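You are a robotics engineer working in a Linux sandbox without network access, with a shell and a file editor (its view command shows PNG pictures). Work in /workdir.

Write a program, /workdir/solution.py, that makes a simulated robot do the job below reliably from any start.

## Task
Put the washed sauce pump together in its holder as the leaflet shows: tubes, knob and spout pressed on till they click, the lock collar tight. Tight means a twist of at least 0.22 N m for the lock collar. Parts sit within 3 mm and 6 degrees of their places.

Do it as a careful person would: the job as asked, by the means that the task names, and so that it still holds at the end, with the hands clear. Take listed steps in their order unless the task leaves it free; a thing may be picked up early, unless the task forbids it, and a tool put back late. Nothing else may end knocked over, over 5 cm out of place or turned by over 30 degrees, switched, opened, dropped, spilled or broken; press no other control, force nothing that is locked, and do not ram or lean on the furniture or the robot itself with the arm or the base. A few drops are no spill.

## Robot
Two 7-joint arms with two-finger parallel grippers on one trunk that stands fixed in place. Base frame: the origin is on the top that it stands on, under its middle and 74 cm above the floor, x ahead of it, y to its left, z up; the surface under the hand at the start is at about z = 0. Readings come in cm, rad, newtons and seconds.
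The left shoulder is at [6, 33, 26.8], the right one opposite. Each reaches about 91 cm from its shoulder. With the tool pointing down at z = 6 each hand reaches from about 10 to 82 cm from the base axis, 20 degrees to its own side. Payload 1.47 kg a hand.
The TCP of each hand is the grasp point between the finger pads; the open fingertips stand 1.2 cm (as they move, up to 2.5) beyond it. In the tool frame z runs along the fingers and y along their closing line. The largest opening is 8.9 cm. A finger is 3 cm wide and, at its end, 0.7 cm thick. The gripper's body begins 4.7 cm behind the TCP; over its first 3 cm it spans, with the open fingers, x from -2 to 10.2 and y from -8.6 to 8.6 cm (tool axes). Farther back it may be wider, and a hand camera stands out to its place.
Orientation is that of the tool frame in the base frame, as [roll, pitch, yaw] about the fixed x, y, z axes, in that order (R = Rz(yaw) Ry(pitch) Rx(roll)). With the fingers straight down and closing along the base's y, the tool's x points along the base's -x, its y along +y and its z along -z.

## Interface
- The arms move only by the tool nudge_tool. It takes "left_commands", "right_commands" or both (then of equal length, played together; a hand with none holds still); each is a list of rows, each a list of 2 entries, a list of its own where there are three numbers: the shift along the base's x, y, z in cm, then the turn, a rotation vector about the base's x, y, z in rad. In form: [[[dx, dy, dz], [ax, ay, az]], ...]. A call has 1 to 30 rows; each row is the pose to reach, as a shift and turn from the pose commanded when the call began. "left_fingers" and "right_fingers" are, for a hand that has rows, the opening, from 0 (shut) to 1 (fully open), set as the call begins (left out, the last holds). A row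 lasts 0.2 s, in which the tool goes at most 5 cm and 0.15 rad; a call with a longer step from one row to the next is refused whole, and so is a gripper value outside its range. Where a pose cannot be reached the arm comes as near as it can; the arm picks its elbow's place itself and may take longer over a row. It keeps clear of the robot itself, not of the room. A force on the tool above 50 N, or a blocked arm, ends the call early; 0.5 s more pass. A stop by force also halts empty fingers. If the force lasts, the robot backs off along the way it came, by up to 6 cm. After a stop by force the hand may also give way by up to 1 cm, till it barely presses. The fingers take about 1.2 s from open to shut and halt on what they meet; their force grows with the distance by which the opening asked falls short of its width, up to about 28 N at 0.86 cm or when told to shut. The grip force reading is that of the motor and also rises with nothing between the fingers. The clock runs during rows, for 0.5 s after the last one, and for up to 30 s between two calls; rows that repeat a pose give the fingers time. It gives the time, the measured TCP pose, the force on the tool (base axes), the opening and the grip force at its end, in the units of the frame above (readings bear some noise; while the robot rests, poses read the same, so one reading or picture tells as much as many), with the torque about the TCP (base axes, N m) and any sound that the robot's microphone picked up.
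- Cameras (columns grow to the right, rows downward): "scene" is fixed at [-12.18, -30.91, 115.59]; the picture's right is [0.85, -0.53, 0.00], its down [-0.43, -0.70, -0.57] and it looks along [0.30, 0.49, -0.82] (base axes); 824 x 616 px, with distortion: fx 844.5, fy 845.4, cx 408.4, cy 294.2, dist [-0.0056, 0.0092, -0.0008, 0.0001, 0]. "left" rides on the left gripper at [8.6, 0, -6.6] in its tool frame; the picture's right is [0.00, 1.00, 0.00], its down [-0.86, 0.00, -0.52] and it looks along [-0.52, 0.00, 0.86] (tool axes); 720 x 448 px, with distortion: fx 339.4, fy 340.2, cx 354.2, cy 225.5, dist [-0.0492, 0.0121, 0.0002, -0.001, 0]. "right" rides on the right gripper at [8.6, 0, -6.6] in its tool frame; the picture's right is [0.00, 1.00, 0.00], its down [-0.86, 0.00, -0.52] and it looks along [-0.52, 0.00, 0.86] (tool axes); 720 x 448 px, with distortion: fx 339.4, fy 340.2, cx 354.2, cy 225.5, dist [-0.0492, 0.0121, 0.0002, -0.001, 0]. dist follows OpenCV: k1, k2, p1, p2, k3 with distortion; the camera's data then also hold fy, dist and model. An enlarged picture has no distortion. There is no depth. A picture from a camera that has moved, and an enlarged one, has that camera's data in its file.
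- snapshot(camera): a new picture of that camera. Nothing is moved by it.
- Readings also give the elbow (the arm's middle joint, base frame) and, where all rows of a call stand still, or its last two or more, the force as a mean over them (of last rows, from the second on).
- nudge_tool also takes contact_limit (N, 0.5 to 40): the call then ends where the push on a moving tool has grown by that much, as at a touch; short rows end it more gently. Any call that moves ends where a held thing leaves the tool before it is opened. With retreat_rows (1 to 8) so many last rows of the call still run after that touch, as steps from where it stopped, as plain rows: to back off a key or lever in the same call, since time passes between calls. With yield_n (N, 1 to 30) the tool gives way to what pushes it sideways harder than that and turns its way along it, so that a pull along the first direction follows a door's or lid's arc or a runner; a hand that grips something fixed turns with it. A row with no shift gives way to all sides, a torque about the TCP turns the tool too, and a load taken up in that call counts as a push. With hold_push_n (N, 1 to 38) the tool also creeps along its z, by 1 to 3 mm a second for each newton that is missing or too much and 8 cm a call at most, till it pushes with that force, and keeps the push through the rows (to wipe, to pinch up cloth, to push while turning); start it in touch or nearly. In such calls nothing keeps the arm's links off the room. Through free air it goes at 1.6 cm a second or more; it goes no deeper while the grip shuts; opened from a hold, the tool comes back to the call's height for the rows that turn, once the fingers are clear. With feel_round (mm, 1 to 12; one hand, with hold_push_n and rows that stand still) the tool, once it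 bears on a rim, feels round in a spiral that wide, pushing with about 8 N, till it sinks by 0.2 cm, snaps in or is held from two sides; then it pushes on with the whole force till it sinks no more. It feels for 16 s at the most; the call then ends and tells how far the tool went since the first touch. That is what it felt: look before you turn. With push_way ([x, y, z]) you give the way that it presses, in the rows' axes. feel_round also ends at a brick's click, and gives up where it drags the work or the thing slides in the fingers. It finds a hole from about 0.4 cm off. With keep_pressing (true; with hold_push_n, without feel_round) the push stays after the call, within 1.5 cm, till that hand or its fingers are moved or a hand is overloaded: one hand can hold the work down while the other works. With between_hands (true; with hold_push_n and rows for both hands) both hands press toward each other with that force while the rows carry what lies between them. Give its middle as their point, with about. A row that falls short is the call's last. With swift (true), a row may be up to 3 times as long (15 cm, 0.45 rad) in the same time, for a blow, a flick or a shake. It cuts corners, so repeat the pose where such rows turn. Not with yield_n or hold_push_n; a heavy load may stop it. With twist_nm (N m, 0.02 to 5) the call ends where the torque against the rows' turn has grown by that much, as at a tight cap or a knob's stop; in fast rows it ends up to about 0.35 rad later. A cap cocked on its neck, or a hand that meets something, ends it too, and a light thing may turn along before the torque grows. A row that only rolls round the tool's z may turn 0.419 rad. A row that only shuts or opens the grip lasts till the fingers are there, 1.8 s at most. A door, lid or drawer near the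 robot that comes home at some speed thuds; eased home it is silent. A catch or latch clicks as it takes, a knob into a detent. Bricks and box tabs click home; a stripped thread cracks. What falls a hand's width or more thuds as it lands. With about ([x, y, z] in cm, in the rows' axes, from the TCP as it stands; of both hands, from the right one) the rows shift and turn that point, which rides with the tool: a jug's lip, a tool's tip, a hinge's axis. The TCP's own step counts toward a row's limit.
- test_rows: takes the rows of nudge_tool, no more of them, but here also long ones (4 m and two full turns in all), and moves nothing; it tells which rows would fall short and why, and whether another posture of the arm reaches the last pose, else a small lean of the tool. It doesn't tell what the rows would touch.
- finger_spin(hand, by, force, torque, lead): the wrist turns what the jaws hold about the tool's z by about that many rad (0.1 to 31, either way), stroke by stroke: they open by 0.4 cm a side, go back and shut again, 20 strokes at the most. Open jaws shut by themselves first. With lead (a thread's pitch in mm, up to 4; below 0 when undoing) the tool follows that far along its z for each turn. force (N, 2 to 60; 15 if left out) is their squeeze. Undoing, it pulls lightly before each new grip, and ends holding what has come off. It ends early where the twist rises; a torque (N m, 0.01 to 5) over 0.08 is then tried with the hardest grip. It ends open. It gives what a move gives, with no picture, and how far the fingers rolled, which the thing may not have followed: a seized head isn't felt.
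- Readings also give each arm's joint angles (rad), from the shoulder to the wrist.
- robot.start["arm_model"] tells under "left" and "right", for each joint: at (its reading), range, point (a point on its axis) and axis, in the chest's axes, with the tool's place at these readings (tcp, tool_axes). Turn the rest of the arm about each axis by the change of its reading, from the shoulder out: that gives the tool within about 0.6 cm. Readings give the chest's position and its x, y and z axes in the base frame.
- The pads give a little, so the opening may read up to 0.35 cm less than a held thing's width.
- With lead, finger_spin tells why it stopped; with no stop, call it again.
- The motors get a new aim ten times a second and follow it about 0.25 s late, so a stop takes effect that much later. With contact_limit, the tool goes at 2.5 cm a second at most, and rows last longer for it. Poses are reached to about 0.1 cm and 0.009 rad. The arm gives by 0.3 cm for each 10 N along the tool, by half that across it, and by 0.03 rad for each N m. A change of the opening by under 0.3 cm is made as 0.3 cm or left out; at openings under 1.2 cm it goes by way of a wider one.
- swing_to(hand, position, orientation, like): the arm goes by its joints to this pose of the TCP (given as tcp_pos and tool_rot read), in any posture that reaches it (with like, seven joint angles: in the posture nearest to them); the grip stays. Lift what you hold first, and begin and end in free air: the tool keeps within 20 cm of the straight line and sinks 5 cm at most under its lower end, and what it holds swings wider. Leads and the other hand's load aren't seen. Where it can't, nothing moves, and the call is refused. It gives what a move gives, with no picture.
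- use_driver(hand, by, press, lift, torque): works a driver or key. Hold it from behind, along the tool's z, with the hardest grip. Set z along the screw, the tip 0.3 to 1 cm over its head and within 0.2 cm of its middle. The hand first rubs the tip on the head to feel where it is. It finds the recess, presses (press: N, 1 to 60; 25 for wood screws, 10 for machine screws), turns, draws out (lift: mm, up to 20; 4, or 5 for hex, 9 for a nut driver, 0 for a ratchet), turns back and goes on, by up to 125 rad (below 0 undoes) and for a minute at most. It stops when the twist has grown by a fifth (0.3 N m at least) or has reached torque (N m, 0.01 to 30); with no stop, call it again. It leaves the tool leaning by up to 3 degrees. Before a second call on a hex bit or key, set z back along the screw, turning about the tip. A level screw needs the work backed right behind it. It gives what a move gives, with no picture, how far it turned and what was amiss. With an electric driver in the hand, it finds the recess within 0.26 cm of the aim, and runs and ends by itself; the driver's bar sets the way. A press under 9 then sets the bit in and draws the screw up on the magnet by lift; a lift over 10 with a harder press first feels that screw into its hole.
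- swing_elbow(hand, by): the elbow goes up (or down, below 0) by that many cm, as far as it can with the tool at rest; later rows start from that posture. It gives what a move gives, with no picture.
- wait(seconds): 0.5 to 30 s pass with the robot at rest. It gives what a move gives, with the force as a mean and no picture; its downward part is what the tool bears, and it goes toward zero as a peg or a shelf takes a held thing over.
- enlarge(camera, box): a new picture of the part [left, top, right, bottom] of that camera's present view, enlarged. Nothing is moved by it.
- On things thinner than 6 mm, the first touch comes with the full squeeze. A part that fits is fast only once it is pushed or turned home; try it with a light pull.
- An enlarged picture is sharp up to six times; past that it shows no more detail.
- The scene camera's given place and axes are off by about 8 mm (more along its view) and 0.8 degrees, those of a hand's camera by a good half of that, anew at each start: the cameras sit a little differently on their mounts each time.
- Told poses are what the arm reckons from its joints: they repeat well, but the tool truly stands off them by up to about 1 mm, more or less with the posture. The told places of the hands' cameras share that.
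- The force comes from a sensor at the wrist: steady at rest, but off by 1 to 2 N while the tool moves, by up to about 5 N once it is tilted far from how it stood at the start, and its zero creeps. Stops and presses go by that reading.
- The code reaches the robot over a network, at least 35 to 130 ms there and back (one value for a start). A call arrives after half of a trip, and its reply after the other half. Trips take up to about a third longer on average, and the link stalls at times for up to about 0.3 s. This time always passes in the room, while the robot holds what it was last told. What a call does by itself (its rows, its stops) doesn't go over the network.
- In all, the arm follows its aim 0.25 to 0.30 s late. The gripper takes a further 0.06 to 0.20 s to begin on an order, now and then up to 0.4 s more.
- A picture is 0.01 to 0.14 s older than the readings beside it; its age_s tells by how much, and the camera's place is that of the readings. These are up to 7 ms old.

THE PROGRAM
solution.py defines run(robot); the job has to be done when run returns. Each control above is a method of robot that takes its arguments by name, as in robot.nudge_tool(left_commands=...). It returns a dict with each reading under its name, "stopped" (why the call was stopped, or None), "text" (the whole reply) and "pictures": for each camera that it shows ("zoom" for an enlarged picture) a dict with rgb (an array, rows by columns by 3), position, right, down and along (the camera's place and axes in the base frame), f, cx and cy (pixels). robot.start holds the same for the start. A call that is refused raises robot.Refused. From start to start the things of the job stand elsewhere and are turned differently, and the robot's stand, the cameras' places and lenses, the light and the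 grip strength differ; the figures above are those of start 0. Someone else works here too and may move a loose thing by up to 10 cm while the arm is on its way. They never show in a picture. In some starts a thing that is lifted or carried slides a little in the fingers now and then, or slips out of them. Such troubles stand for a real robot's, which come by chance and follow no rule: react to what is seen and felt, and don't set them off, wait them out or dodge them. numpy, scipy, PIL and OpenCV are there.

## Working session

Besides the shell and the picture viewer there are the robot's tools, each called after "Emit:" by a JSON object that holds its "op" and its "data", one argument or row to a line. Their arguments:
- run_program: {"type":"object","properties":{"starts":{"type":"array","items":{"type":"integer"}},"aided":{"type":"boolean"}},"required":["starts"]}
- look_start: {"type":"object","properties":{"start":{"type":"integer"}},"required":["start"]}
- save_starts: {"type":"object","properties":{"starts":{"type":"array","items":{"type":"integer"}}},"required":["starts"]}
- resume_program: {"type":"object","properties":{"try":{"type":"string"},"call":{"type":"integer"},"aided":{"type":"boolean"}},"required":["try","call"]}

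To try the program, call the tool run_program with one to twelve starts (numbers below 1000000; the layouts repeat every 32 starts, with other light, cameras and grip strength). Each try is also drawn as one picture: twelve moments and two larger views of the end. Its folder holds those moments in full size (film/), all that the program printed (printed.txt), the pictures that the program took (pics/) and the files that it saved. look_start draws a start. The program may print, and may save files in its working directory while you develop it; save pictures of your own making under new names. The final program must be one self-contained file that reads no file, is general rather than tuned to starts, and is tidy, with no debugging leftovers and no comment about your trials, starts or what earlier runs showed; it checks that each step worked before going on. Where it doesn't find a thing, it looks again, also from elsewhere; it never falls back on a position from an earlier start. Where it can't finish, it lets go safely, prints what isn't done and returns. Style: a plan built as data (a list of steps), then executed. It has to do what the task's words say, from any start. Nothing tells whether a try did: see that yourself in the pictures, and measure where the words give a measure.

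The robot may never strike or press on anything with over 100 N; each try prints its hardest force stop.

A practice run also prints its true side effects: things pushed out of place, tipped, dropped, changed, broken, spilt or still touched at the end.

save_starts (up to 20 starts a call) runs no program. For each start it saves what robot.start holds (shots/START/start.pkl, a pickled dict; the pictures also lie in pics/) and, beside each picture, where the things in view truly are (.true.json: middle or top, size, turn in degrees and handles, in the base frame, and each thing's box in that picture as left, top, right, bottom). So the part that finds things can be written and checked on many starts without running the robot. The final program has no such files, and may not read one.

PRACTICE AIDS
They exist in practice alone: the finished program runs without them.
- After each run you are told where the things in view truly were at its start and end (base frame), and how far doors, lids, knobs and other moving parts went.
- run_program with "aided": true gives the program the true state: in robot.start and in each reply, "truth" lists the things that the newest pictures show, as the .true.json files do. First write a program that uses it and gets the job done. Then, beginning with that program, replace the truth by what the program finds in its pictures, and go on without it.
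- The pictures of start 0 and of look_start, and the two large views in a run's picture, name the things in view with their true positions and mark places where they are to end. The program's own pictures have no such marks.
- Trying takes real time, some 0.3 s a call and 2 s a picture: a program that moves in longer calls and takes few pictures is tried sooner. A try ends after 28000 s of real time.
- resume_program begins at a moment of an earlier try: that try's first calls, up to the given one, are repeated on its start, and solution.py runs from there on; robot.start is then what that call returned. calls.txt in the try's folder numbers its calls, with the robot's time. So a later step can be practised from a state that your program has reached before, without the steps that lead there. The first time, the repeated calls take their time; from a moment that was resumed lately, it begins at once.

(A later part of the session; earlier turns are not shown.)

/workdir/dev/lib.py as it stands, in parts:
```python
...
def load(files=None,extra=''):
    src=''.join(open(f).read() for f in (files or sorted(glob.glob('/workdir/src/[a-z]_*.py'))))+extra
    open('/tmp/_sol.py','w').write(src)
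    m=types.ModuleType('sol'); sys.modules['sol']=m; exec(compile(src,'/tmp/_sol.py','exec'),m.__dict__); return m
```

```bash
cd /workdir; cat src/c_arm.py
```

```text
# ---------------------------------------------------------------- the arms

WIDEST = 8.9
GATE = 30.0         # the height at which the hand swings by its joints
# Balls round the links of the left arm stretched upward: link, x, y, z from the shoulder, radius.
LINK_BALLS = np.array([
    (0, 0, 0, -27, 6.3), (0, 0, 0, -21, 5), (0, 0, 0, -16, 4.8), (1, 0, 0, -10, 4.8), (1, 0, 0, -5, 4.8),
    (1, 0, 0, 0, 5), (2, 0, -8.5, 0, 5), (2, 0, -8.5, 6, 4.4), (2, 0, -5, 12, 4.6), (2, 0, 0, 16, 5),
    (3, 1, 0, 22, 5), (3, 5.2, 0, 29.3, 5), (4, 5.2, 8, 29.3, 4.8), (4, 1, 7, 35, 4.4), (4, -2.5, 0, 41, 4.4),
    (5, -2.5, 0, 47, 4.2), (5, -2.5, 4.5, 53, 3.5), (5, -2.5, 7, 58, 3), (5, -2.5, 6.5, 63.5, 3.8),
    (6, -2.5, 0, 63.5, 4.2), (6, -10.1, 0, 64, 4.2), (6, -10.1, 0, 70, 4)])
# Balls round the gripper: x, y, z in the tool frame, radius.
HAND_BALLS = np.array([(0, 0, -14, 4.2), (0, -2, -8.5, 3.4), (0, 2, -8.5, 3.4), (8.8, 0, -8.5, 2.6),
                       (6, 0, -12, 1.8), (-4.5, 0, -10, 2), (0, -5.5, -5.5, 2), (0, 5.5, -5.5, 2),
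                       (0, -2, -1, 1.7), (0, 2, -1, 1.7)])
# Balls round the pole between the arms and its head.
POLE_BALLS = np.r_[np.linspace((0, 0, 10, 3), (-12.7, 0, 51, 3), 12), np.linspace((-13, 0, 54, 4), (-17, 0, 70, 4), 5),
                   [(-12, 0, 80, 9)]]
HAND_BODY = (Block((-2.2, -5.1, -8), (2.8, 5.1, -4.7)), Block((-3.8, -5.1, -18), (3.8, 5.1, -8)),
             Block((-5.8, -1.9, -12.2), (-3.3, 1.9, -8.1)), Block((3, -1.5, -13.8), (10, 1.5, -10)),
             Block((6.9, -2.3, -10.5), (10.8, 2.3, -5.8)))


def tip(width):
    """How far the fingertips stand beyond the TCP at this opening."""
    return np.sqrt(5.5 ** 2 - (width / 2 - 0.9) ** 2) - 3.0


def finger_blocks(width):
    """The fingers' plates and ribs at an opening, and the knuckles and links behind them."""
    y, z = width / 2, tip(width)
    near = [(1.6, y + 0.7, z - 4.3, z), (0.8, y + 1.4, z - 4.3, z - 1.1)]
    far = [(1.5, y + 2.1, z - 5.8, z - 4.3), (1.4, 5.3 + 0.39 * width, -8, -3.4)]
    return [[Block((-x, side * y, back), (x, side * out, front)) for x, out, back, front in group for side in (-1, 1)]
            for group in (near, far)]


class Hand:
    """Points of the gripper at an opening, and of what it holds, in the tool frame."""

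    def __init__(self, width, load=np.zeros((0, 3))):
        near, far = finger_blocks(width)
        self.fingers = np.concatenate([block.skin(0.45)[:, 0] for block in near])
        self.body = np.concatenate([block.skin(1.4)[:, 0] for block in (*far, *HAND_BODY)])
        self.bulk = np.concatenate([self.body, load] + [block.skin(1.4)[:, 0] for block in near])

    def clears(self, relief, tools, margin):
        """For each tool pose, whether the gripper can come straight down to it with this margin."""
        fits = relief.gap(apply(tools, self.fingers), margin) > 0.14
        fits[fits] = relief.gap(apply(tools[fits], self.body), margin + 0.6) > 0.4 + margin / 2
        return fits


class Arm:
    """One arm: its kinematics, its readings and its moves."""

    def __init__(self, rig, side):
        self.rig, self.side = rig, side
        model, chest = rig.readings["arm_model"][side], np.array(rig.readings["chest position"])
        self.at, (self.lowest, self.highest) = np.array(model["at"]), np.array(model["range"]).T
        self.pivots, self.axes = np.array(model["point"]) + chest, unit(model["axis"])
        self.crosses = np.cross(np.eye(3), self.axes[:, None])
        self.tcp = pose(model["tcp"] + chest, Rotation.from_matrix(np.transpose(model["tool_axes"])).as_matrix())
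        self.shoulder = self.pivots[0]
        self.sign = np.sign(self.shoulder[1])
        link = LINK_BALLS[:, 0].astype(int)
        stretched = inverse(self.frames(np.zeros((1, 7)))[0, link])
        centres = apply(stretched, (self.shoulder + LINK_BALLS[:, 1:4] * [1, self.sign, 1])[:, None])[:, 0]
        self.centres = np.r_[centres, apply(self.tcp, HAND_BALLS[:, :3])]
        self.link, self.radii = np.r_[link, [8] * len(HAND_BALLS)], np.r_[LINK_BALLS[:, 4], HAND_BALLS[:, 3]]
        self.pairs = np.nonzero(self.link[:, None] + 3 <= self.link)
        self.aim = self.tool        # the pose last commanded
        self.load = None            # the thing held, with its pose in the tool frame

    # -- readings

    def read(self, name):
        return np.array(self.rig.readings[f"{self.side}_{name}"])

    @property
    def tool(self):
        return pose(self.read("tcp_pos"), Rotation.from_euler("xyz", self.read("tool_rot")).as_matrix())

    @property
    def joints(self):
        return self.read("joint angles")

    @property
    def width(self):
        return float(self.read("grip_width"))

    @property
    def hand(self):
        return Hand(self.width, self.load.points(1.0)) if self.load else Hand(self.width)

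    # -- kinematics

    def frames(self, q):
        """For postures (n, 7), how the base and each link have moved from the model's posture."""
        angle = (q - self.at)[..., None, None]
        R = np.eye(3) + np.sin(angle) * self.crosses + (1 - np.cos(angle)) * (self.crosses @ self.crosses)
        moves = pose(self.pivots - (R @ self.pivots[..., None])[..., 0], R)
        frames = np.tile(np.eye(4), (len(q), 8, 1, 1))
        for j in range(7):
            frames[:, j + 1] = frames[:, j] @ moves[:, j]
        return frames

    def solve(self, goals, q, rounds):
        """Postures near q for tool poses, and whether they reach them."""
        for _ in range(rounds):
            frames = self.frames(q)
            tool, R = frames[:, 7] @ self.tcp, frames[:, :7, :3, :3]
            axes = (R @ self.axes[..., None])[..., 0]
            pivots = (R @ self.pivots[..., None])[..., 0] + frames[:, :7, :3, 3]
            error = np.c_[(goals[..., :3, 3] - tool[:, :3, 3]) / 30, turn_between(tool, goals)]
            J = np.concatenate([np.cross(axes, tool[:, None, :3, 3] - pivots) / 30, axes], 2)
            change = (J @ np.linalg.solve(np.swapaxes(J, 1, 2) @ J + 5e-4 * np.eye(6), error[..., None]))[..., 0]
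            change /= np.maximum(1, np.abs(change).max(1, keepdims=True) / 0.6)
            q = np.clip(q + change, self.lowest + 0.06, self.highest - 0.06)
        return q, np.linalg.norm(error, axis=1) < 5e-3

    def balls(self, q):
        frames = self.frames(q)[:, np.minimum(self.link, 7)]
        return (frames[..., :3, :3] @ self.centres[..., None])[..., 0] + frames[..., :3, 3]

    def room(self, q, relief):
        """For postures, the least distance of the arm from itself, the rest of the robot and the things."""
        balls, (i, j) = self.balls(q), self.pairs
        own = np.linalg.norm(balls[:, i] - balls[:, j], axis=2) - self.radii[i] - self.radii[j]
        others, radii = self.rig.balls_beside(self)
        beside = np.linalg.norm(balls[:, 6:, None] - others, axis=3) - self.radii[6:, None] - radii
        links = (self.link > 1) & (self.link < 8)
        above = balls[:, links, 2] - self.radii[links] - relief.top(balls[:, links], 6.0)
        return np.minimum.reduce([own.min(1), beside.min((1, 2)), above.min(1)])

    def polar(self, tools):
        """Tool poses as distance from the shoulder, azimuth, height, roll and a vector of tilt."""
        out, tilt = tools[:, :3, 3] - self.shoulder, tipping(-UP, tools[:, :3, 2])
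        around = azimuth(out)
        roll = wrap(azimuth((rotation(-tilt) @ tools[:, :3, :1])[..., 0]) - around)
        return np.c_[np.hypot(out[:, 0], out[:, 1]), around, tools[:, 2, 3], roll,
                     (spin(-around) @ tilt[..., None])[..., 0]]

    def from_polar(self, k):
        places = self.shoulder * [1, 1, 0] + np.c_[k[:, 0] * np.cos(k[:, 1]), k[:, 0] * np.sin(k[:, 1]), k[:, 2]]
        return pose(places, spin(k[:, 1]) @ rotation(k[:, 4:]) @ downward(k[:, 3]))

    def present_polar(self):
        """The commanded pose in polar form, with the roll counted as the wrist is wound."""
        k, wound = self.polar(self.aim[None])[0], self.sign * self.joints[6]
        k[3] = wound + wrap(k[3] - wound)
        return k

    def gates(self, k):
        """For polar poses, the like ones high over the table, and the plain postures there."""
        hang = max(0, self.load.points(1.0)[:, 2].max() - 2.5) if self.load else 0
        gates = np.clip(k, [29, -3, GATE + hang, -2.7, 0, 0, 0], [42, 3, GATE + hang, 2.7, 0, 0, 0])
        seeds = [0, -0.5, 0, 2.2, 0, 1.35, 0] + self.sign * gates[:, [1, 0, 0, 0, 0, 0, 3]] * [-1, 0, 0, 0, 0, 0, 1]
        return gates, self.solve(self.from_polar(gates), seeds, 4)[0]

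    def approaches(self, goals, relief):
        """For tool poses, what it costs to reach them from their gates, and the postures in which that ends."""
        ends = self.polar(goals)
        gates, q = self.gates(ends)
        for part in (0.2, 0.4, 0.6, 0.8, 0.9):
            q = self.solve(self.from_polar(gates + part * (ends - gates)), q, 2)[0]
        q, good = self.solve(goals, q, 5)
        room, slack = self.room(q, relief), np.minimum(q - self.lowest, self.highest - q)
        cost = 0.6 * (4 - room).clip(0) + 4 * (0.35 - slack).clip(0).sum(1) + 3 * (0.4 - q[:, 5]).clip(0)
        return np.where(good & (room > 0.8) & (q[:, 5] > 0.15), cost, np.inf), q

    def follow(self, path, relief):
        """The posture in which the arm would end a path of tool poses, or None if it cannot follow."""
        passed = [self.joints]
        for goal in path:
            q, good = self.solve(goal[None], passed[-1][None], 4)
            if not good[0] or np.abs(q[0] - passed[-1]).max() > 0.7:
                return None
            passed.append(q[0])
        room = self.room(np.array(passed), relief)
        return passed[-1] if room.min() > min(0.5, room[0] - 0.5) else None

    # -- paths

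    def line(self, start, *ends):
        """Tool poses a row apart along straight lines."""
        path = []
        for end in ends:
            shift, turn = end[:3, 3] - start[:3, 3], turn_between(start, end)
            parts = steps(0, 1, 1 / max(np.linalg.norm(shift) / 3.5, np.linalg.norm(turn) / 0.13, 1))[1:, None]
            path.extend(pose(start[:3, 3] + parts * shift, rotation(parts * turn) @ start[:3, :3]))
            start = end
        return path

    def crossing(self, end, relief, floor):
        """A path to a polar pose: up, round the shoulder over everything and no lower than floor, and down."""
        start = self.present_polar()
        change = end - start
        rows = max(np.linalg.norm([change[0], change[1] * max(start[0], end[0]), change[2]]) / 3.5,
                   (np.hypot(change[1] + change[3], np.linalg.norm(change[4:]))
                    + abs(change[1]) * max(np.linalg.norm(start[4:]), np.linalg.norm(end[4:]))) / 0.13, 1)
        arc = self.from_polar(start + steps(0, 1, 1 / rows)[:, None] * change)
        goal, points = arc[-1].copy(), apply(arc, self.hand.bulk)
        needed = arc[:, 2, 3] + np.maximum(2 - relief.gap(points, 2.6), floor - points[..., 2].min(1))
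        rising, falling = np.maximum.accumulate(needed), np.maximum.accumulate(needed[::-1])[::-1]
        apart = np.abs(np.arange(len(arc))[:, None] - np.arange(len(arc))).clip(1) - 1
        arc[:, 2, 3] = np.maximum(arc[:, 2, 3], (np.minimum(rising, falling) - 2.0 * apart).max(1))
        return self.line(self.aim, *arc, goal)

    # -- moves

    def rows(self, path):
        path = np.array(path)
        return np.stack([path[:, :3, 3] - self.aim[:3, 3], turn_between(self.aim, path)], 1).tolist()

    def can_run(self, path):
        path = path[::-1][::1 + (len(path) - 1) // 30][::-1]
        try:
            reply = self.rig.robot.test_rows(**{f"{self.side}_commands": self.rows(path)})
        except self.rig.robot.Refused:
            return False
        return "every row is in reach" in reply["text"]

    def run(self, path, width=None, **options):
        """Plays tool poses as rows; gives the last reply."""
        if width is not None:
            options[f"{self.side}_fingers"] = float(np.clip(width / WIDEST, 0, 1))
        for first in range(0, len(path), 30):
            part = path[first:first + 30]
            reply = self.rig.call("nudge_tool", **{f"{self.side}_commands": self.rows(part)}, **options)
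            short = any("out of reach" in name for name in reply)
            if short or reply["stopped"]:
                self.aim = self.tool
                return {**reply, "stopped": reply["stopped"] or "out of reach"}
            self.aim = part[-1]
        return reply

    def move(self, *ends, **options):
        return self.run(self.line(self.aim, *ends), **options)

    def travel(self, path):
        """Plays a path through free air."""
        stopped = self.run(path)["stopped"]
        self.check_load()
        if stopped:
            raise Trouble(f"the {self.side} arm was stopped: {stopped}")

    def check_load(self):
        if self.load and (self.width < 0.5 or self.read("grip_force") < 8):
            raise Trouble(f"the {self.load.kind} left the fingers")

    def fingers(self, width):
        self.run([self.aim], width)

    def settle(self, goal, point=np.zeros(3)):
        """Brings a point of the tool frame as closely as possible to where it lies at the goal."""
        error = (apply(goal, point[None]) - apply(self.tool, point[None]))[0]
        if np.linalg.norm(error[:2]) > 0.07:
            self.move(shifted(self.aim, 0.6 * error))

    def cross(self, end, relief, onward=(), floor=0.0, like=None):
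        """Goes to a polar pose if the arm can go on from there, and would end in a posture like the given one."""
        path = self.crossing(end, relief, floor)
        q = self.follow([*path, *onward], relief)
        if q is None or (like is not None and np.abs(q - like).max() > 0.75) or not self.can_run([*path, *onward]):
            return False
        self.travel(path)
        return True

    def go(self, goal, relief, then=(), floor=0.0):
        """Takes the tool to a pose from which it can go on through the poses `then`; False if it cannot."""
        (cost,), (q,) = self.approaches(np.array([goal, *then][-1:]), relief)
        end, onward = self.polar(goal[None])[0], self.line(goal, *then)
        return cost < np.inf and (self.cross(end, relief, onward, floor, q)
                                  or (self.swing(end, relief) and self.cross(end, relief, onward, floor)))

    def swing(self, end, relief):
        """Rises and goes by the joints to the gate of a polar pose; False if that is not safe or not possible."""
        (here, there), (_, q) = self.gates(np.array([self.present_polar(), end]))
        if not self.cross(here, relief):
            return False
        tools = self.frames(np.linspace(self.joints, q, 25))[:, 7] @ self.tcp
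        if relief.gap(apply(tools, self.hand.bulk), 2.6).min() < 1.5:
            return False
        goal = self.from_polar(there[None])[0]
        try:
            reply = self.rig.call("swing_to", hand=self.side, position=goal[:3, 3].tolist(), like=q.tolist(),
                                  orientation=Rotation.from_matrix(goal[:3, :3]).as_euler("xyz").tolist())
        except self.rig.robot.Refused:
            return False
        self.aim = self.tool if reply["stopped"] else goal
        self.check_load()
        return not reply["stopped"]


class Rig:
    """The robot with its latest readings."""

    def __init__(self, robot):
        self.robot, self.readings = robot, dict(robot.start)
        self.left, self.right = Arm(self, "left"), Arm(self, "right")
        self.heard = []

    def call(self, name, **arguments):
        reply = getattr(self.robot, name)(**arguments)
        self.readings.update(reply)
        self.heard.append(str(reply.get("heard") or ""))
        return reply

    def other(self, arm):
        return self.right if arm is self.left else self.left

    def balls_beside(self, arm):
        """Centres and radii of balls round the other arm and the pole."""
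        other = self.other(arm)
        return np.r_[other.balls(other.joints[None])[0], POLE_BALLS[:, :3]], np.r_[other.radii, POLE_BALLS[:, 3]]
```

```bash
cd /workdir; cat src/f_handling.py dev/truthscene.py dev/mech.py
```

```text
# ---------------------------------------------------------------- taking and setting down

@dataclass
class Grip:
    """How a part is held: its width there, the point at the fingertips when it is built in,
    and the points that may lie between the pads when it is only moved."""
    width: float
    fitting: tuple
    anchors: tuple


GRIPS = {
    "ball": Grip(1.3, (0, 0.25), ((0, 0.65),)),
    "barrel": Grip(3.6, (0, 8.0), ((0, 9.2), (0, 5.0), (0, 4.0))),
    "tube": Grip(1.6, (0, 8.0), ((0, 9.8), (0, 5.0))),
    "spring": Grip(2.5, (0, 3.2), ((0, 3.3), (0, 2.25))),
    "plunger": Grip(1.0, (0, 7.2), ((0, 7.5), (0, 5.5), (0, 4.0))),
    "cover": Grip(5.6, (2, 0.2), ((0, 0.6), (2, 0.6), (-2, 0.6), (4, 0.6), (-4, 0.6))),
    "collar": Grip(4.7, (0, 0.5), ((0, 1.1),)),
    "ring": Grip(2.6, (0, 0.25), ((0, 0.8),)),
    "knob": Grip(3.8, (0, 1.1), ((0, 2.0),)),
    "spout": Grip(2.8, (0, 0.9), ((0, 2.0),)),
}
# Where on the pad an anchor may lie (across, back from the tip), and what that costs.
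PAD_SPOTS = ((0, 1.2, 0), (0, 0.7, 0.2), (0, 0.4, 0.4), (0.7, 0.7, 0.6), (-0.7, 0.7, 0.6), (0.8, 0.4, 1.0),
             (-0.8, 0.4, 1.0), (1.2, 0.3, 2.0), (-1.2, 0.3, 2.0))
# How far each finger opens, the margin round the gripper, and what that costs.
CLEARANCES = ((1.0, 1.2, 0), (0.9, 0.6, 0.4), (0.6, 0.4, 1.0), (0.35, 0.2, 2.5))
STEEPEST = np.radians(64)
ROUND = np.radians(np.arange(0, 360, 15))


def grasp_table(kind, fitting):
    """Tool poses in a part's frame and their costs."""
    grip, reach = GRIPS[kind], tip(GRIPS[kind].width)
    if fitting:
        yaws = ROUND[:1] if kind in ("cover", "spout") else ROUND
        return pose((grip.fitting[0], 0, grip.fitting[1] + reach), downward(yaws)), 0 * yaws
    yaws = ROUND[::12] if kind == "cover" else ROUND
    axes = (downward(yaws)[:, None] @ rotation(np.outer(ROUND, [0, 1, 0]))).reshape(-1, 3, 3)
    ways = list(itertools.product(enumerate(grip.anchors), PAD_SPOTS))
    return (np.concatenate([pose((x, 0, z) - axes @ (across, 0, reach - back), axes)
                            for (_, (x, z)), (across, back, _) in ways]),
            np.repeat([0.1 * rank + cost for (rank, _), (*_, cost) in ways], len(axes)))


def levelled(part):
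    """The pose of a round part spun about its own axis so that its y axis is level."""
    if part.kind == "ball":
        return pose(part.middle - part.shape.middle)
    if part.kind in ("cover", "spout"):
        return part.T
    axis = part.T[:3, 2]
    return pose(part.T[:3, 3], rotation(tipping(UP, axis)) @ spin(azimuth(axis) if lean(part.T) > 0.4 else 0.0))


class Handler:
    """Takes parts up and sets them down."""

    def __init__(self, scene):
        self.scene, self.rig = scene, scene.rig

    def clear_grasps(self, part, fitting, obstacles):
        """The grasps that the gripper has room for: cost, opening and tool pose in the part's frame."""
        part.T = levelled(part)
        grasps, costs = grasp_table(part.kind, fitting)
        tools, width = part.T @ grasps, GRIPS[part.kind].width
        tilt = np.pi - lean(tools)
        lowest = apply(tools, np.array([(x, y * width / 2, tip(width)) for x in (-1.6, 1.6) for y in (-1, 1)]))
        keep = np.flatnonzero((tilt < (0.45 if fitting else STEEPEST)) & (lowest[..., 2].min(1) > 0.14)
                              & (np.abs(tools[:, 2, 1]) < 0.4))
        shut, own, others = Hand(width), Relief([part]), Relief(obstacles)
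        keep = keep[shut.clears(others, tools[keep], 0.1)]
        keep = keep[part.shape.depth(apply(grasps[keep], shut.fingers)).max(1, initial=0) < 0.07]
        costs = costs + 1.5 * tilt + 6 * np.abs(tools[:, 2, 1])
        found = []
        for gap, margin, cost in CLEARANCES:
            hand = Hand(width + 2 * gap)
            fits = hand.clears(others, tools[keep], margin)
            fits[fits] = hand.clears(own, tools[keep[fits]], 0.2)
            found += [(costs[k] + cost, width + 2 * gap, grasps[k]) for k in keep[fits]]
            keep = keep[~fits]
        return sorted(found, key=lambda grasp: grasp[0])

    def reachable(self, arm, options, tools, relief):
        """Those of the options (cost first) whose tool pose the arm reaches, the cheapest first."""
        for first in range(0, len(options), 120):
            costs = arm.approaches(np.array(tools[first:first + 120]), relief)[0]
            yield from sorted(((option[0] + 0.5 * cost, *option[1:])
                               for option, cost in zip(options[first:], costs) if cost < np.inf), key=lambda o: o[0])

    def grasps(self, arm, part, fitting, obstacles):
        options = self.clear_grasps(part, fitting, obstacles)
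        if not fitting:
            options = [(cost + 1.5 * np.pi - 1.5 * lean(self.resting(part) @ grasp), opening, grasp)
                       for cost, opening, grasp in options if self.can_rest(part, grasp)]
            options.sort(key=lambda option: option[0])
        return self.reachable(arm, options, [part.T @ option[2] for option in options], Relief(obstacles + [part]))

    def resting(self, part):
        """The pose in which to set a part down at the origin: upright, or on its side if it is upside down."""
        if lean(part.T) < 2.0:
            return pose()
        T = turned(part.T, unit(tipping(part.T[:3, 2], UP)) * (lean(part.T) - np.pi / 2), part.middle)
        return shifted(T, -part.middle * [1, 1, 0] - apply(T, part.shape.skin(0.5))[:, 2].min() * UP)

    def can_rest(self, part, grasp):
        tool, hand = self.resting(part) @ grasp, self.scene.shut_hand(part.kind)
        return (np.pi - lean(tool) < STEEPEST and apply(tool, hand.fingers)[:, 2].min() > 0.14
                and apply(tool, hand.body)[:, 2].min() > 0.8)

    def free_places(self, arm, part, grasp):
        """Poses for a part at free spots of the table, where the arm can set it down with this grasp."""
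        things = self.scene.things(without=part) + self.scene.finished_pump()
        relief, resting = Relief(things), self.resting(part)
        grid = np.stack(np.meshgrid(np.arange(-17, 17, 1.5), np.arange(-35, 31, 1.5), 0.0), -1).reshape(-1, 3)
        spots = apply(self.scene.station.T, grid) * [1, 1, 0]
        room = cKDTree(np.concatenate([thing.points(1.0)[:, :2] for thing in things])).query(spots[:, :2])[0]
        room -= np.linalg.norm(apply(resting, part.shape.skin(1.0) - part.shape.middle)[:, :2], axis=1).max()
        out = np.linalg.norm((spots - self.rig.left.shoulder)[:, :2], axis=1)
        costs = (0.5 * (6 - room).clip(0) + 0.3 * (np.abs(out - 39) - 13).clip(0)
                 + 0.15 * (15 - np.linalg.norm(grid, axis=1)).clip(0)
                 + 0.01 * np.linalg.norm(spots - part.middle, axis=1))
        chosen = []
        for k in np.argsort(costs):
            if room[k] > 1.8 and len(chosen) < 12 and all(np.linalg.norm(spots[k] - spots[j]) > 3.5 for j in chosen):
                chosen.append(k)
        centred = shifted(resting, -apply(resting, part.shape.middle[None])[0] * [1, 1, 0])
        places = np.concatenate([pose(spots[k], spin(ROUND[::2])) @ centred for k in chosen] + [np.zeros((0, 4, 4))])
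        fits = Hand(GRIPS[part.kind].width + 1.6).clears(relief, places @ grasp, 0.8)
        options = [(cost, place) for cost, place in zip(np.repeat(costs[chosen], 12)[fits], places[fits])]
        return (place for _, place in self.reachable(arm, options, places[fits] @ grasp, relief))

    def take(self, name, arm, fitting):
        """Takes a part up; False if this arm has no grasp for it."""
        scene = self.scene
        part, tries = scene.parts[name], 0
        relief = Relief(scene.things())
        for _, opening, grasp in self.grasps(arm, part, fitting, scene.things(without=part)):
            if not fitting and next(self.free_places(arm, part, grasp), None) is None:
                continue
            tool = part.T @ grasp
            lookout, above = self.lookout(tool, opening, relief), shifted(tool, 2.5 * UP)
            if abs(arm.width - opening) > 0.2:
                arm.fingers(opening)
            if arm.go(lookout, relief, then=[above, tool], floor=12.0):
                break
            tries += 1
            if tries == 6:
                return False
        else:
            return False
        scene.last_look(arm, name)
        tool = part.T @ grasp
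        above = shifted(tool, 2.5 * UP)
        if not arm.move(above, contact_limit=4)["stopped"]:
            arm.settle(above)
            arm.run(list(pose(steps(above[:3, 3], tool[:3, 3], 0.4)[1:], tool[:3, :3])), contact_limit=4)
        if arm.tool[2, 3] > tool[2, 3] + 0.25:
            arm.move(shifted(arm.aim, 6 * UP))
            raise Trouble(f"the fingers met something above the {name}")
        arm.fingers(0)
        if abs(arm.width - GRIPS[part.kind].width) > 0.3:
            width = arm.width
            arm.fingers(opening)
            arm.move(shifted(arm.aim, 6 * UP))
            raise Trouble(f"the fingers shut at {width:.1f} cm, not on the {name}")
        held = inverse(arm.tool) @ part.T
        held[:3, :3] = rotation([1, 0, 1] * turn_between(held, inverse(grasp))) @ held[:3, :3]
        held[1, 3] = inverse(grasp)[1, 3]
        arm.load = Thing(part.kind, held)
        del scene.parts[name]
        arm.travel(arm.line(arm.aim, shifted(arm.aim, 2.5 * UP)))
        return True

    def lookout(self, tool, opening, relief):
        """A pose drawn back from a grasp, from which the hand's camera sees the part."""
        hand, above = Hand(opening), shifted(tool, 2.5 * UP)
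        for rise in (0, 2, 4, 6):
            lookout = shifted(above, rise * UP - 4 * tool[:3, 2])
            way = pose(np.linspace(above[:3, 3], lookout[:3, 3], 8)[1:], tool[:3, :3])
            if hand.clears(relief, way, 0.2).all():
                return lookout
        return shifted(tool, 6.5 * UP)

    def let_go(self, arm, name, gap=0.7):
        """Opens the fingers and lifts them clear of the part."""
        part = Thing(arm.load.kind, arm.tool @ arm.load.T)
        arm.load = None
        arm.fingers(GRIPS[part.kind].width + 2 * gap)
        self.scene.parts[name] = part
        return part

    def set_down(self, name, arm):
        """Sets the part in the hand down on a free spot."""
        held = Thing(arm.load.kind, arm.tool @ arm.load.T)
        grasp, relief = inverse(arm.load.T), Relief(self.scene.things())
        for place in itertools.islice(self.free_places(arm, held, grasp), 6):
            tool = place @ grasp
            if arm.go(shifted(tool, 1.2 * UP), relief, then=[tool]):
                break
        else:
            raise Trouble(f"there is no free place for the {name}")
        arm.run([shifted(tool, z * UP) for z in steps(1.0, -0.6, 0.2)], contact_limit=2.5)
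        arm.check_load()
        part = self.let_go(arm, name, 0.8)
        part.T = place
        relief = Relief(self.scene.things())
        arm.move(shifted(arm.aim, 2.5 * UP), self.lookout(arm.aim, arm.width, relief))
        self.scene.last_look(arm, name)

    def move_aside(self, name, waiting=()):
        """Moves a part to a free spot and stands it up there, first moving what lies in its way."""
        scene = self.scene
        part = scene.parts[name]
        for arm in (self.rig.left, self.rig.right):
            if not scene.lying_on(part) and self.take(name, arm, False):
                return self.set_down(name, arm)
        loose = [other for other in scene.loose() if other != name and other not in waiting]
        loose.sort(key=lambda other: scene.distance(part, scene.parts[other]))
        blockers = scene.lying_on(part) or [other for other in loose[:2] if scene.distance(part, scene.parts[other]) < 6]
        if not blockers or blockers[0] in waiting:
            raise Trouble(f"no grasp was found for the {name}")
        return self.move_aside(blockers[0], (*waiting, name))

    def is_handy(self, name):
        """Whether a part can be taken as it is built in, even beside the finished pump."""
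        scene = self.scene
        part = scene.parts[name]
        if scene.lying_on(part) or scene.crowds_the_foot(part):
            return False
        grasps = self.grasps(self.rig.left, part, True, scene.things(without=part) + scene.finished_pump())
        return next(grasps, (np.inf,))[0] < 2.6

    def make_handy(self, name):
        for _ in range(5):
            if self.is_handy(name):
                return
            self.move_aside(name)
        raise Trouble(f"the {name} could not be laid ready")


# ======== dev: truth-based scene
import pickle,time
np.set_printoptions(precision=2,suppress=True,linewidth=170)
NAMES={'valve ball':'ball','return spring':'spring','plunger':'plunger','pump cover':'cover','portion ring':'ring','outlet tube':'tube','lock collar':'collar','red knob':'knob','swivel spout':'spout','pump barrel':'barrel','valve foot':'foot','sauce pump leaflet':'leaflet'}
def truth_pose(t,flip=False):
    k=NAMES[t['name']]; yaw=np.radians(t['yaw']); tilt=np.radians(t['tilt'])
    if k in('barrel','plunger','spring','tube') and t['tilt']>30: R=spin(yaw+np.pi*flip)@rotation([0,tilt,0])
    elif k in('cover','spout'): R=spin(yaw)
    else: R=np.eye(3)
    T=pose(np.array(t['centre'])-R@SHAPES[k].middle,R)
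    for lv in (0,0.8):
        if t['tilt']<3 and abs(T[2,3]-lv)<0.12: T[2,3]=lv
    return T
SEATS={'ball 1':(*BIG,2.65),'ball 2':(*SMALL,2.65),'barrel':(*BIG,2.6),'tube':(*SMALL,2.6),'spring':(*BIG,4.1),'plunger':(*BIG,8.6),'cover':(0,0,10.5),'collar':(*BIG,11.3),'ring 1':(*BIG,13.0),'ring 2':(*BIG,14.2),'knob':(*BIG,17.4),'spout':(*SMALL,13.1)}
class Scene:
    def __init__(s,rig): s.rig=rig; s.parts={}; s.built=set(); s.hands={}; s.pics=[]
    def things(s,without=None): return [s.station,s.foot,s.leaflet,Thing('mast',pose())]+[p for p in s.parts.values() if p is not without]
    def loose(s): return [n for n in s.parts if n not in s.built]
    def seat(s,name): return s.foot.T@pose(SEATS[name],spin(-np.pi/2))
    def finished_pump(s): return [Thing(n.split()[0],s.seat(n)) for n in SEATS]
    def shut_hand(s,kind):
        if kind not in s.hands: s.hands[kind]=Hand(GRIPS[kind].width)
        return s.hands[kind]
    def distance(s,a,b): return cKDTree(a.points(0.5)).query(b.points(0.5))[0].min()
    def lying_on(s,part):
        own=Relief([part]); out=[]
        for n in s.loose():
            o=s.parts[n]
            if o is not part and np.linalg.norm(o.middle-part.middle)<o.shape.reach+part.shape.reach:
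                p=o.points(0.3); h=own.top(p,0.1); over=h>0
                if over.sum()>3 and np.mean(p[over,2]-h[over])>0: out.append(n)
        return out
    def crowds_the_foot(s,part):
        p=np.abs(apply(inverse(s.foot.T),part.points(0.5)))
        return bool((((p[:,0]<7.5)&(p[:,1]<9)&(p[:,2]>3.8))|((p[:,0]<3)&(p[:,1]<5.5))).any())
    def load_truth(s,T,flip=False):
        for t in T:
            k=NAMES.get(t['name'])
            if k=='foot': s.foot=Thing('foot',pose((*t['centre'][:2],0))); s.station=Thing('station',s.foot.T.copy())
            elif k=='leaflet': s.leaflet=Thing('leaflet',pose((t['centre'][0]-9.65,t['centre'][1],0),spin(np.radians(t['yaw']+90) if abs(t['yaw']+90)<30 else 0.)))
            elif k:
                P=Thing(k,truth_pose(t,flip))
                if any(o.kind==k and np.linalg.norm(o.middle-P.middle)<0.5 for o in s.parts.values()): continue
                n=k if k not in('ball','ring') else k+(' 2' if k+' 1' in s.parts else ' 1')
                s.parts[n]=P
    def snap(s,arm,tag,at=None,size=12):
        r=s.rig.call('snapshot',camera=arm.side) if at is None else None
        if at is not None:
            C=arm.tool@MOUNT; c=apply(inverse(C),at[None])[0]; u=339.4*c[:2]/c[2]+[354.2,225.5]; h=min(220,339.4*size/c[2]/2); u=np.clip(u,[1.6*h,h],[719-1.6*h,447-h])
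            r=s.rig.call('enlarge',camera=arm.side,box=[int(x) for x in (u[0]-1.6*h,u[1]-h,u[0]+1.6*h,u[1]+h)])
        p=dict(list(r['pictures'].values())[0]); p['rgb']=cv2.imencode('.png',p['rgb'])[1]
        s.pics.append(dict(picture=p,tag=tag,side=arm.side,readings={k:v for k,v in s.rig.readings.items() if k not in('pictures','text','arm_model','truth')},truth=r.get('truth'),load=None if not arm.load else (arm.load.kind,arm.load.T)))
        pickle.dump(s.pics,open('pics.pkl','wb'))
        return r.get('truth') or []
    def last_look(s,arm,name):
        part=s.parts[name]; T=[t for t in s.snap(arm,'look '+name,part.middle,2*part.shape.reach+5) if NAMES.get(t['name'])==part.kind]
        T.sort(key=lambda t:np.linalg.norm(t['centre']-part.middle))
        log('  look',name,part.middle,T[:1] and (T[0]['centre'],T[0]['yaw'],T[0]['tilt']))
        if not T: raise Trouble('not seen')
        d=np.array(T[0]['centre'])-part.middle; d[2]*=abs(d[2])>0.12; part.T=shifted(part.T,d)
        if np.linalg.norm(d)>0.8: part.T=truth_pose(T[0]); raise Trouble('moved')
MOUNT=pose((8.6,0,-6.6),Rotation.from_euler('xyz',(-31.1,0,90),degrees=True).as_matrix())
LOG=[]
def log(*a):
    with open('log.txt','a') as f: print(*a,file=f)
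class Spy:
    def __init__(s,robot): s.r=robot; s.start=robot.start; s.Refused=robot.Refused; s.n=0
    def __getattr__(s,name):
        def f(**k):
            s.n+=1
            try: r=getattr(s.r,name)(**k)
            except s.r.Refused as e: log(s.n,name,'REFUSED',str(e)[:300]); raise
            h='right' if 'right_commands' in k or k.get('hand')=='right' else 'left'
            opt={a:(round(b,2) if isinstance(b,float) else b) for a,b in k.items() if 'commands' not in a and a not in('position','orientation','like','hand')}
            if h+'_tcp_pos' in r:
                extra={a:b for a,b in r.items() if a not in('stopped','text','t','truth','pictures','chest position','chest axes') and not a.startswith(('left_','right_')) and 'joints allow' not in a and 'so far' not in a and 'stopped in' not in a}
                log(s.n,f"t{r['t']}",name[:5],h[0],len(k.get(h+'_commands',())),opt or '','p',r[h+'_tcp_pos'],'r',r[h+'_tool_rot'],'F',r[h+'_force'],'M',r[h+'_wrist_torque'],'w',r[h+'_grip_width'],r[h+'_grip_force'],'q',np.array(r[h+'_joint angles']),(r['stopped'] or '')[:90],extra or '')
            elif name=='test_rows':
                if 'every row' not in r['text']: log(s.n,'test',h,r['text'][:330].replace('\n',' '))
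            else: log(s.n,name,opt)
            return r
        return f

SURVEY=[(-5.4,20,180),(-5.4,0,180),(-5.4,-20,180),(3,-10,-90),(16,-28,180),(13.4,-20,0),(-7,-20,0),(13.4,0,0),(3,18,90),(16,28,180),(13.4,20,0),(-7,20,0)]
def park(rig,sc):
    a=rig.right; rel=Relief([Thing('leaflet',pose((50,y,0))) for y in(-50,-10,30,70)])
    G=pose((12,-66,38),downward(0.))
    log('park',a.go(G,rel,floor=28))
def survey(rig,sc):
    T=list(rig.robot.start['truth'])
    tube=[t for t in T if t['name']=='outlet tube'][0]['centre']; S=np.array([tube[0]-14.5,tube[1]-16,0])
    rel=Relief([Thing('station',pose(S)),Thing('leaflet',pose(S+[21,0,0])),Thing('mast',pose())])
    park(rig,sc); a=rig.left; T=[]
    for x,y,yaw in SURVEY:
        k=a.polar(pose(S+[x,y,31],downward(np.radians(yaw)))[None]); k[0,0]=np.clip(k[0,0],29,62); k[0,3]=np.clip(k[0,3],-2.7,2.7); ok=a.go(a.from_polar(k)[0],rel,floor=27); log('survey',x,y,yaw,ok)
        T+=sc.snap(a,'survey')
    sc.load_truth([dict(name='sauce pump leaflet',centre=S+[31,0,0],yaw=-90)]+T+list(rig.robot.start['truth']),FLIP)
    log({n:p.middle for n,p in sc.parts.items()})
def tool_at(a,seat,dz): return shifted(seat,dz*UP)@inverse(a.load.T)
def hover(sc,H,name,entry):
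    a=sc.rig.left; H.make_handy(name); log('== take',name)
    assert H.take(name,a,True)
    sc.snap(a,'held '+name,apply(a.tool@a.load.T,a.load.shape.middle[None])[0],2*a.load.shape.reach+3)
    seat=sc.seat(name)
    R=downward(-np.pi/2)@a.load.T[:3,:3]; seat[:3,:3]=spin(azimuth(R[:,0])) if name not in('cover','spout') else seat[:3,:3]
    rel=Relief(sc.things())
    assert a.go(tool_at(a,seat,entry+3.5),rel,then=[tool_at(a,seat,0)])
    a.settle(tool_at(a,seat,entry+3.5))
    t=sc.snap(a,'over '+name,seat[:3,3]+(entry+2.5)*UP,10); t=[x for x in t if NAMES.get(x['name'])==a.load.kind]
    log('  held at',Thing(a.load.kind,a.tool@a.load.T).middle,[(x['centre'],x['yaw'],x['tilt']) for x in t])
    a.move(tool_at(a,seat,entry+0.4)); a.settle(tool_at(a,seat,entry+0.4),a.load.T[:3,3])
    return a,seat
def down(a,dz,limit=3,step=0.2):
    z0=a.aim; r=a.run([shifted(z0,-z*UP) for z in steps(0,dz,step)[1:]],contact_limit=limit); return r
def where(sc,a,name):
    t=sc.snap(a,'state '+name); log('  TRUTH',[(NAMES[x['name']],x['centre'],x['yaw'],x['tilt']) for x in t if x['name'] in NAMES and np.linalg.norm((x['centre']-sc.foot.T[:3,3])[:2])<7])
def press(a,n=20,d=0.2,limit=42):
    F0=a.read('force')
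    for k in range(n):
        side=(a.read('force')-F0)*[1,1,0]*0.025*(k>0)
        r=a.run([shifted(a.aim,side-d*UP)]*3)
        if r['stopped'] or r.get('heard') or abs(r['left_force'][2])>limit: break
def done(sc,H,a,name,seat,gap=0.7,rise=7):
    p=H.let_go(a,name,gap); p.T=seat; sc.built.add(name); a.move(shifted(a.aim,rise*UP)); sc.snap(a,'done '+name,p.middle,12); where(sc,a,name)
FLIP=False
def early(sc,H):
    for n in('ball 1','ball 2'):
        a,seat=hover(sc,H,n,1.4); down(a,0.35); done(sc,H,a,n,seat,0.5)
    for n in('barrel','tube'):
        a,seat=hover(sc,H,n,1.5); down(a,2.2,4); press(a); a.move(shifted(a.tool,0.05*UP)); done(sc,H,a,n,seat)
    a,seat=hover(sc,H,'spring',8.4); down(a,3.4); done(sc,H,a,'spring',seat,0.5)
    a,seat=hover(sc,H,'plunger',3.9); down(a,4.6); done(sc,H,a,'plunger',seat)
    a,seat=hover(sc,H,'cover',8.1); down(a,4.1,step=0.4); a.settle(tool_at(a,seat,4.4),a.load.T[:3,3]); down(a,4.7); done(sc,H,a,'cover',seat,rise=10)
def run(robot):
    rig=Rig(Spy(robot)); sc=Scene(rig); H=Handler(sc)
    survey(rig,sc)
    b=sc.parts['barrel']
    if b.T[1,2]>0: b.T=truth_pose(dict(name='pump barrel',centre=b.middle,yaw=np.degrees(azimuth(b.T[:3,2]))+180,tilt=87))
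    for n in SEATS: log('== handy',n); H.make_handy(n)
    early(sc,H)
    a,seat=hover(sc,H,'collar',7.3); down(a,5,step=0.4); down(a,3.2); where(sc,a,'collar')
    save(sc,rig,'collar')
    late(sc,H,a,seat)
def save(sc,rig,tag):
    log('SAVE',tag,rig.robot.n)
    pickle.dump(dict(parts={n:(p.kind,p.T) for n,p in sc.parts.items()},built=sc.built,foot=sc.foot.T,leaflet=sc.leaflet.T,aim=rig.left.aim,load=rig.left.load and (rig.left.load.kind,rig.left.load.T)),open(f'state_{tag}.pkl','wb'))
def twist(a,angle,**k):
    c=a.aim[:3,3].copy(); r=a.run([turned(a.aim,x*UP,c) for x in steps(0,angle,0.14)[1:]],**k)
    if 'hold_push_n' in k: a.aim[2,3]=a.tool[2,3]
    return r
def late(sc,H,a,seat):
    twist(a,0.9,hold_push_n=3)
    for k in range(12):
        r=twist(a,-1.8,hold_push_n=4,twist_nm=0.3); where(sc,a,'collar')
        if r['stopped']: break
        a.fingers(5.5); twist(a,1.8); a.fingers(0)
    sc.snap(a,'screwed',seat[:3,3],10)
    done(sc,H,a,'collar',seat,0.4,rise=10); save(sc,sc.rig,'rings')
    for n,e in(('ring 1',5.6),('ring 2',4.4)):
        a,seat=hover(sc,H,n,e); down(a,e+0.6,step=0.3); done(sc,H,a,n,seat,0.5,rise=9)
    save(sc,sc.rig,'knob')
    a,seat=hover(sc,H,'knob',1.2); down(a,1.5); press(a,22,0.3); where(sc,a,'knob'); a.move(shifted(a.tool,1.5*UP)); done(sc,H,a,'knob',seat)
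    a,seat=hover(sc,H,'spout',1.5); down(a,2.2); press(a); a.move(shifted(a.tool,0.05*UP)); done(sc,H,a,'spout',seat,rise=12)
```

```bash
cd /workdir; cat dev/lib.py dev/montage.py dev/collect.py dev/proto.py; ls runs/015_start128 runs/015_start128/pics; python -c "
import pickle
P=pickle.load(open('runs/015_start128/pics.pkl','rb'))
for p in P[:3]:
    print(p['tag'],{k:v for k,v in p['picture'].items() if k!='rgb'})
print(P[3]['truth'])
"
```

```text
import glob,sys,os,types,pickle,json
def load(files=None,extra=''):
    src=''.join(open(f).read() for f in (files or sorted(glob.glob('/workdir/src/[a-z]_*.py'))))+extra
    open('/tmp/_sol.py','w').write(src)
    m=types.ModuleType('sol'); sys.modules['sol']=m; exec(compile(src,'/tmp/_sol.py','exec'),m.__dict__); return m
import sys, cv2, numpy as np
def montage(ims, cols, scale=1.0, labels=None):
    ims=[cv2.resize(i,None,fx=scale,fy=scale,interpolation=cv2.INTER_AREA if scale<1 else cv2.INTER_CUBIC) for i in ims]
    h=max(i.shape[0] for i in ims); w=max(i.shape[1] for i in ims)
    rows=(len(ims)+cols-1)//cols
    M=np.zeros((rows*h,cols*w,3),np.uint8)
    for k,i in enumerate(ims):
        if i.ndim==2: i=cv2.cvtColor(i,cv2.COLOR_GRAY2BGR)
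        r,c=divmod(k,cols); M[r*h:r*h+i.shape[0],c*w:c*w+i.shape[1]]=i
        if labels: cv2.putText(M,str(labels[k]),(c*w+4,r*h+18),0,0.6,(0,255,255),2)
    return M
if __name__=='__main__':
    out=sys.argv[1]; cols=int(sys.argv[2]); sc=float(sys.argv[3]); fs=sys.argv[4:]
    cv2.imwrite(out,montage([cv2.imread(f) for f in fs],cols,sc,[f.replace('/pics','').replace('.png','')[-22:] for f in fs]))
def run(robot):
    rig=Rig(Spy(robot)); sc=Scene(rig)
    pickle.dump({k:v for k,v in robot.start.items() if k!='pictures'},open('start.pkl','wb'))
    T=list(robot.start['truth'])
    tube=[t for t in T if t['name']=='outlet tube'][0]['centre']; S=np.array([tube[0]-14.5,tube[1]-16,0])
    rel=Relief([Thing('station',pose(S)),Thing('leaflet',pose(S+[21,0,0])),Thing('mast',pose())])
    park(rig,sc); a=rig.left
    r=rig.call('snapshot',camera='scene'); p=dict(r['pictures']['scene']); p['rgb']=cv2.imencode('.png',p['rgb'])[1]
    sc.pics.append(dict(picture=p,tag='scene',side='scene',truth=r.get('truth'),readings={k:v for k,v in rig.readings.items() if k not in('pictures','text','arm_model','truth')}))
    sc.snap(a,'survey')
    for x,y,yaw in [(16,28,180),(-5.4,20,180),(3,18,90),(13.4,20,0),(-7,20,0),(13.4,0,0),(-7,-20,0),(13.4,-20,0),(3,-10,-90),(-5.4,0,180),(-5.4,-20,180),(16,-28,180)]:
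        k=a.polar(pose(S+[x,y,31],downward(np.radians(yaw)))[None]); k[0,0]=np.clip(k[0,0],29,62); k[0,3]=np.clip(k[0,3],-2.7,2.7)
        ok=a.go(a.from_polar(k)[0],rel,floor=27); log('survey',x,y,yaw,ok)
        sc.snap(a,'survey')
def tip(w): return 1.2+np.sqrt(5.5**2-(w/2-0.9)**2)-4.204
class P(Bot):
    h='left'
    def truth(s,name=None,tag=''):
        s.snap(s.h,tag); t=[(x['name'],x['centre'],x['yaw'],x['tilt']) for x in s.s['truth'] if (name or tag.split()[-1]) in x['name']]
        print('   TRUTH',t); return t
    def goto(s,T,z=26):
        U=s.T(s.h); U[2,3]=max(z,U[2,3]); V=T.copy(); V[2,3]=max(z,T[2,3])
        rows=s.rows(s.h,[U,V,T])
        t=s.r.test_rows(**{s.h+'_commands':rows[-30:]})['text'] if len(rows)<=30 else 'long'
        if 'every row' in t: s.move(s.h,U,V)
        else:
            print('   ',t); s.move(s.h,U); s.swing(s.h,V)
    def fine(s,T):
        s.move(s.h,T); 
        if np.linalg.norm(s.T(s.h)[:3,3]-T[:3,3])>0.04: s.move(s.h,T)
    def pick(s,name,xy,ztip,w,yaw,top=0):
        print('== pick',name)
        G=pose(down(yaw),[*xy,ztip+tip(w)]); H=G.copy(); H[2,3]=max(G[2,3]+5,top+5)
        s.goto(H); s.move(s.h,H,w=w+2); s.truth(name,'hover '+name); pass
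        s.move(s.h,G,contact_limit=6); s.grip(s.h,0); s.shift(s.h,(0,0,5),n=3); s.truth(name,'held '+name)
    def over(s,xy,ztip,w,yaw,name):
        T=pose(down(yaw),[*xy,ztip+tip(w)]); H=T.copy(); H[2,3]+=3
        s.goto(H); s.move(s.h,H); s.truth(None,'over '+name); s.zoom(s.h,H[:3,3]-[0,0,5],12,'over '+name); s.fine(T)
    def push(s,steps,d=0.2):
        for k in range(steps):
            r=s.shift(s.h,(0,0,-d),hold=2)
            if r['stopped'] or r.get('heard') or abs(r['left_force'][2])>42: break
A=(30,33.5); B=(30,28.5); Y=-np.pi/2
runs/015_start128:
calls.txt
film
film.png
log.txt
pics
pics.pkl
printed.txt
solution.py
start.pkl

runs/015_start128/pics:
000_left.json
000_left.png
000_right.json
000_right.png
000_scene.json
000_scene.png
007_scene.json
007_scene.png
008_left.json
008_left.png
011_left.json
011_left.png
014_left.json
014_left.png
018_left.json
018_left.png
022_left.json
022_left.png
025_left.json
025_left.png
029_left.json
029_left.png
032_left.json
032_left.png
036_left.json
036_left.png
039_left.json
039_left.png
043_left.json
043_left.png
046_left.json
046_left.png
050_left.json
050_left.png
scene {'position': array([ -5.51, 100.29,  59.11]), 'right': array([-0.9144, -0.4049,  0.    ]), 'down': array([-0.2306,  0.5207, -0.822 ]), 'along': array([ 0.3328, -0.7516, -0.5695]), 'f': 745.5, 'cx': 408.4, 'cy': 294.2, 'fy': 746.2, 'dist': array([-0.0056,  0.0092, -0.0008,  0.0001,  0.    ]), 'model': 'radial', 'age_s': 0.036}
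survey {'position': array([28.23, 52.59, 37.46]), 'right': array([1.0e-04, 1.0e+00, 1.6e-03]), 'down': array([ 0.8554, -0.001 ,  0.5179]), 'along': array([ 0.5179,  0.0013, -0.8554]), 'f': 339.4, 'cx': 354.2, 'cy': 225.5, 'fy': 340.2, 'dist': array([-0.0492,  0.0121,  0.0002, -0.001 ,  0.    ]), 'model': 'radial', 'age_s': 0.021}
survey {'position': array([37.44, 59.56, 37.6 ]), 'right': array([-1.0e-04,  1.0e+00,  1.5e-03]), 'down': array([ 8.557e-01, -7.000e-04,  5.175e-01]), 'along': array([ 0.5175,  0.0013, -0.8557]), 'f': 339.4, 'cx': 354.2, 'cy': 225.5, 'fy': 340.2, 'dist': array([-0.0492,  0.0121,  0.0002, -0.001 ,  0.    ]), 'model': 'radial', 'age_s': 0.039}
[{'name': 'valve ball', 'centre': [22.4, 33.7, 0.7], 'size': [1.3, 1.3, 1.3], 'yaw': 94.0, 'tilt': 0, 'foot_top_z': [0.0, 1.3]}, {'name': 'valve ball', 'centre': [42.6, 39.8, 0.7], 'size': [1.3, 1.3, 1.3], 'yaw': 24.0, 'tilt': 0, 'foot_top_z': [0.0, 1.3]}, {'name': 'return spring', 'centre': [45.6, 34.1, 2.3], 'size': [2.5, 2.5, 4.5], 'yaw': 35.0, 'tilt': 0, 'foot_top_z': [0.0, 4.5]}, {'name': 'plunger', 'centre': [33.8, 58.1, 5.8], 'size': [2.9, 2.9, 10.0], 'yaw': 161.0, 'tilt': 0, 'foot_top_z': [0.8, 10.8]}, {'name': 'pump cover', 'centre': [28.1, 3.6, 0.4], 'size': [12.0, 5.6, 0.8], 'yaw': -93.0, 'tilt': 0, 'foot_top_z': [0.0, 0.8]}, {'name': 'portion ring', 'centre': [22.5, 17.2, 0.6], 'size': [2.6, 2.6, 1.2], 'yaw': -104.0, 'tilt': 0, 'foot_top_z': [0.0, 1.2]}, {'name': 'pump barrel', 'centre': [18.1, 58.8, 2.1], 'size': [4.4, 4.4, 9.9], 'yaw': 114.0, 'tilt': 87, 'foot_top_z': [-0.4, 4.5]}, {'name': 'outlet tube', 'centre': [44.5, 47.5, 6.8], 'size': [2.8, 2.8, 12.0], 'yaw': -90.0, 'tilt': 0, 'foot_top_z': [0.8, 12.8]}, {'name': 'lock collar', 'centre': [43.2, 18.9, 0.9], 'size': [4.7, 4.7, 1.7], 'yaw':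 -96.0, 'tilt': 0, 'foot_top_z': [0.0, 1.7]}, {'name': 'red knob', 'centre': [28.8, 15.5, 1.5], 'size': [3.8, 3.8, 2.9], 'yaw': -171.0, 'tilt': 0, 'foot_top_z': [0.0, 2.9]}, {'name': 'swivel spout', 'centre': [45.6, 3.6, 1.6], 'size': [8.4, 2.8, 3.1], 'yaw': 8.0, 'tilt': 0, 'foot_top_z': [0.0, 3.1]}, {'name': 'valve foot', 'centre': [30.0, 31.5, 2.3], 'size': [10.0, 5.0, 3.7], 'yaw': -90.0, 'tilt': 0, 'foot_top_z': [0.4, 4.1]}]
```

View /workdir/start0/pics/000_scene.png

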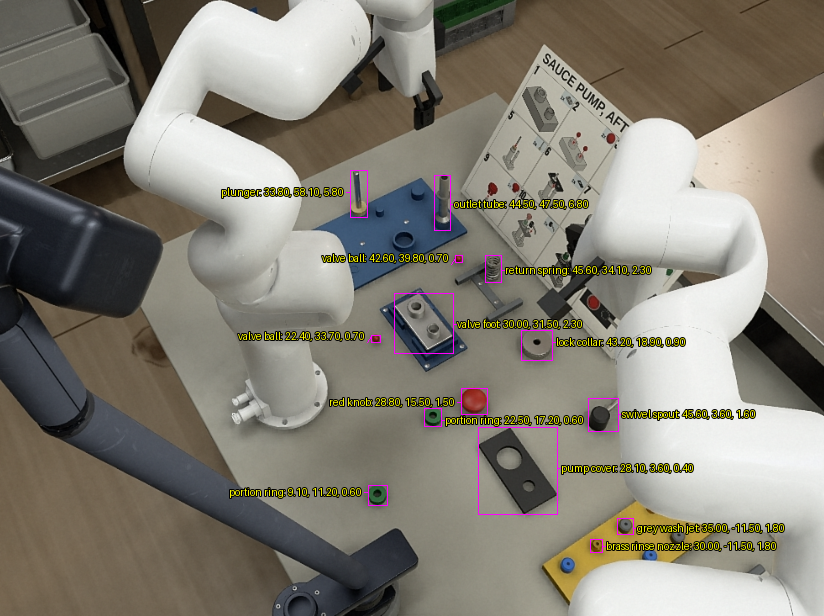

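```bash
cd /workdir; python dev/montage.py /tmp/m.png 3 0.75 runs/015_start131/pics/0{08,11,14,18,22,25,29,32,36}_left.png 2>/dev/null || ls runs/015_start131/pics
```

```text
(no output)
```

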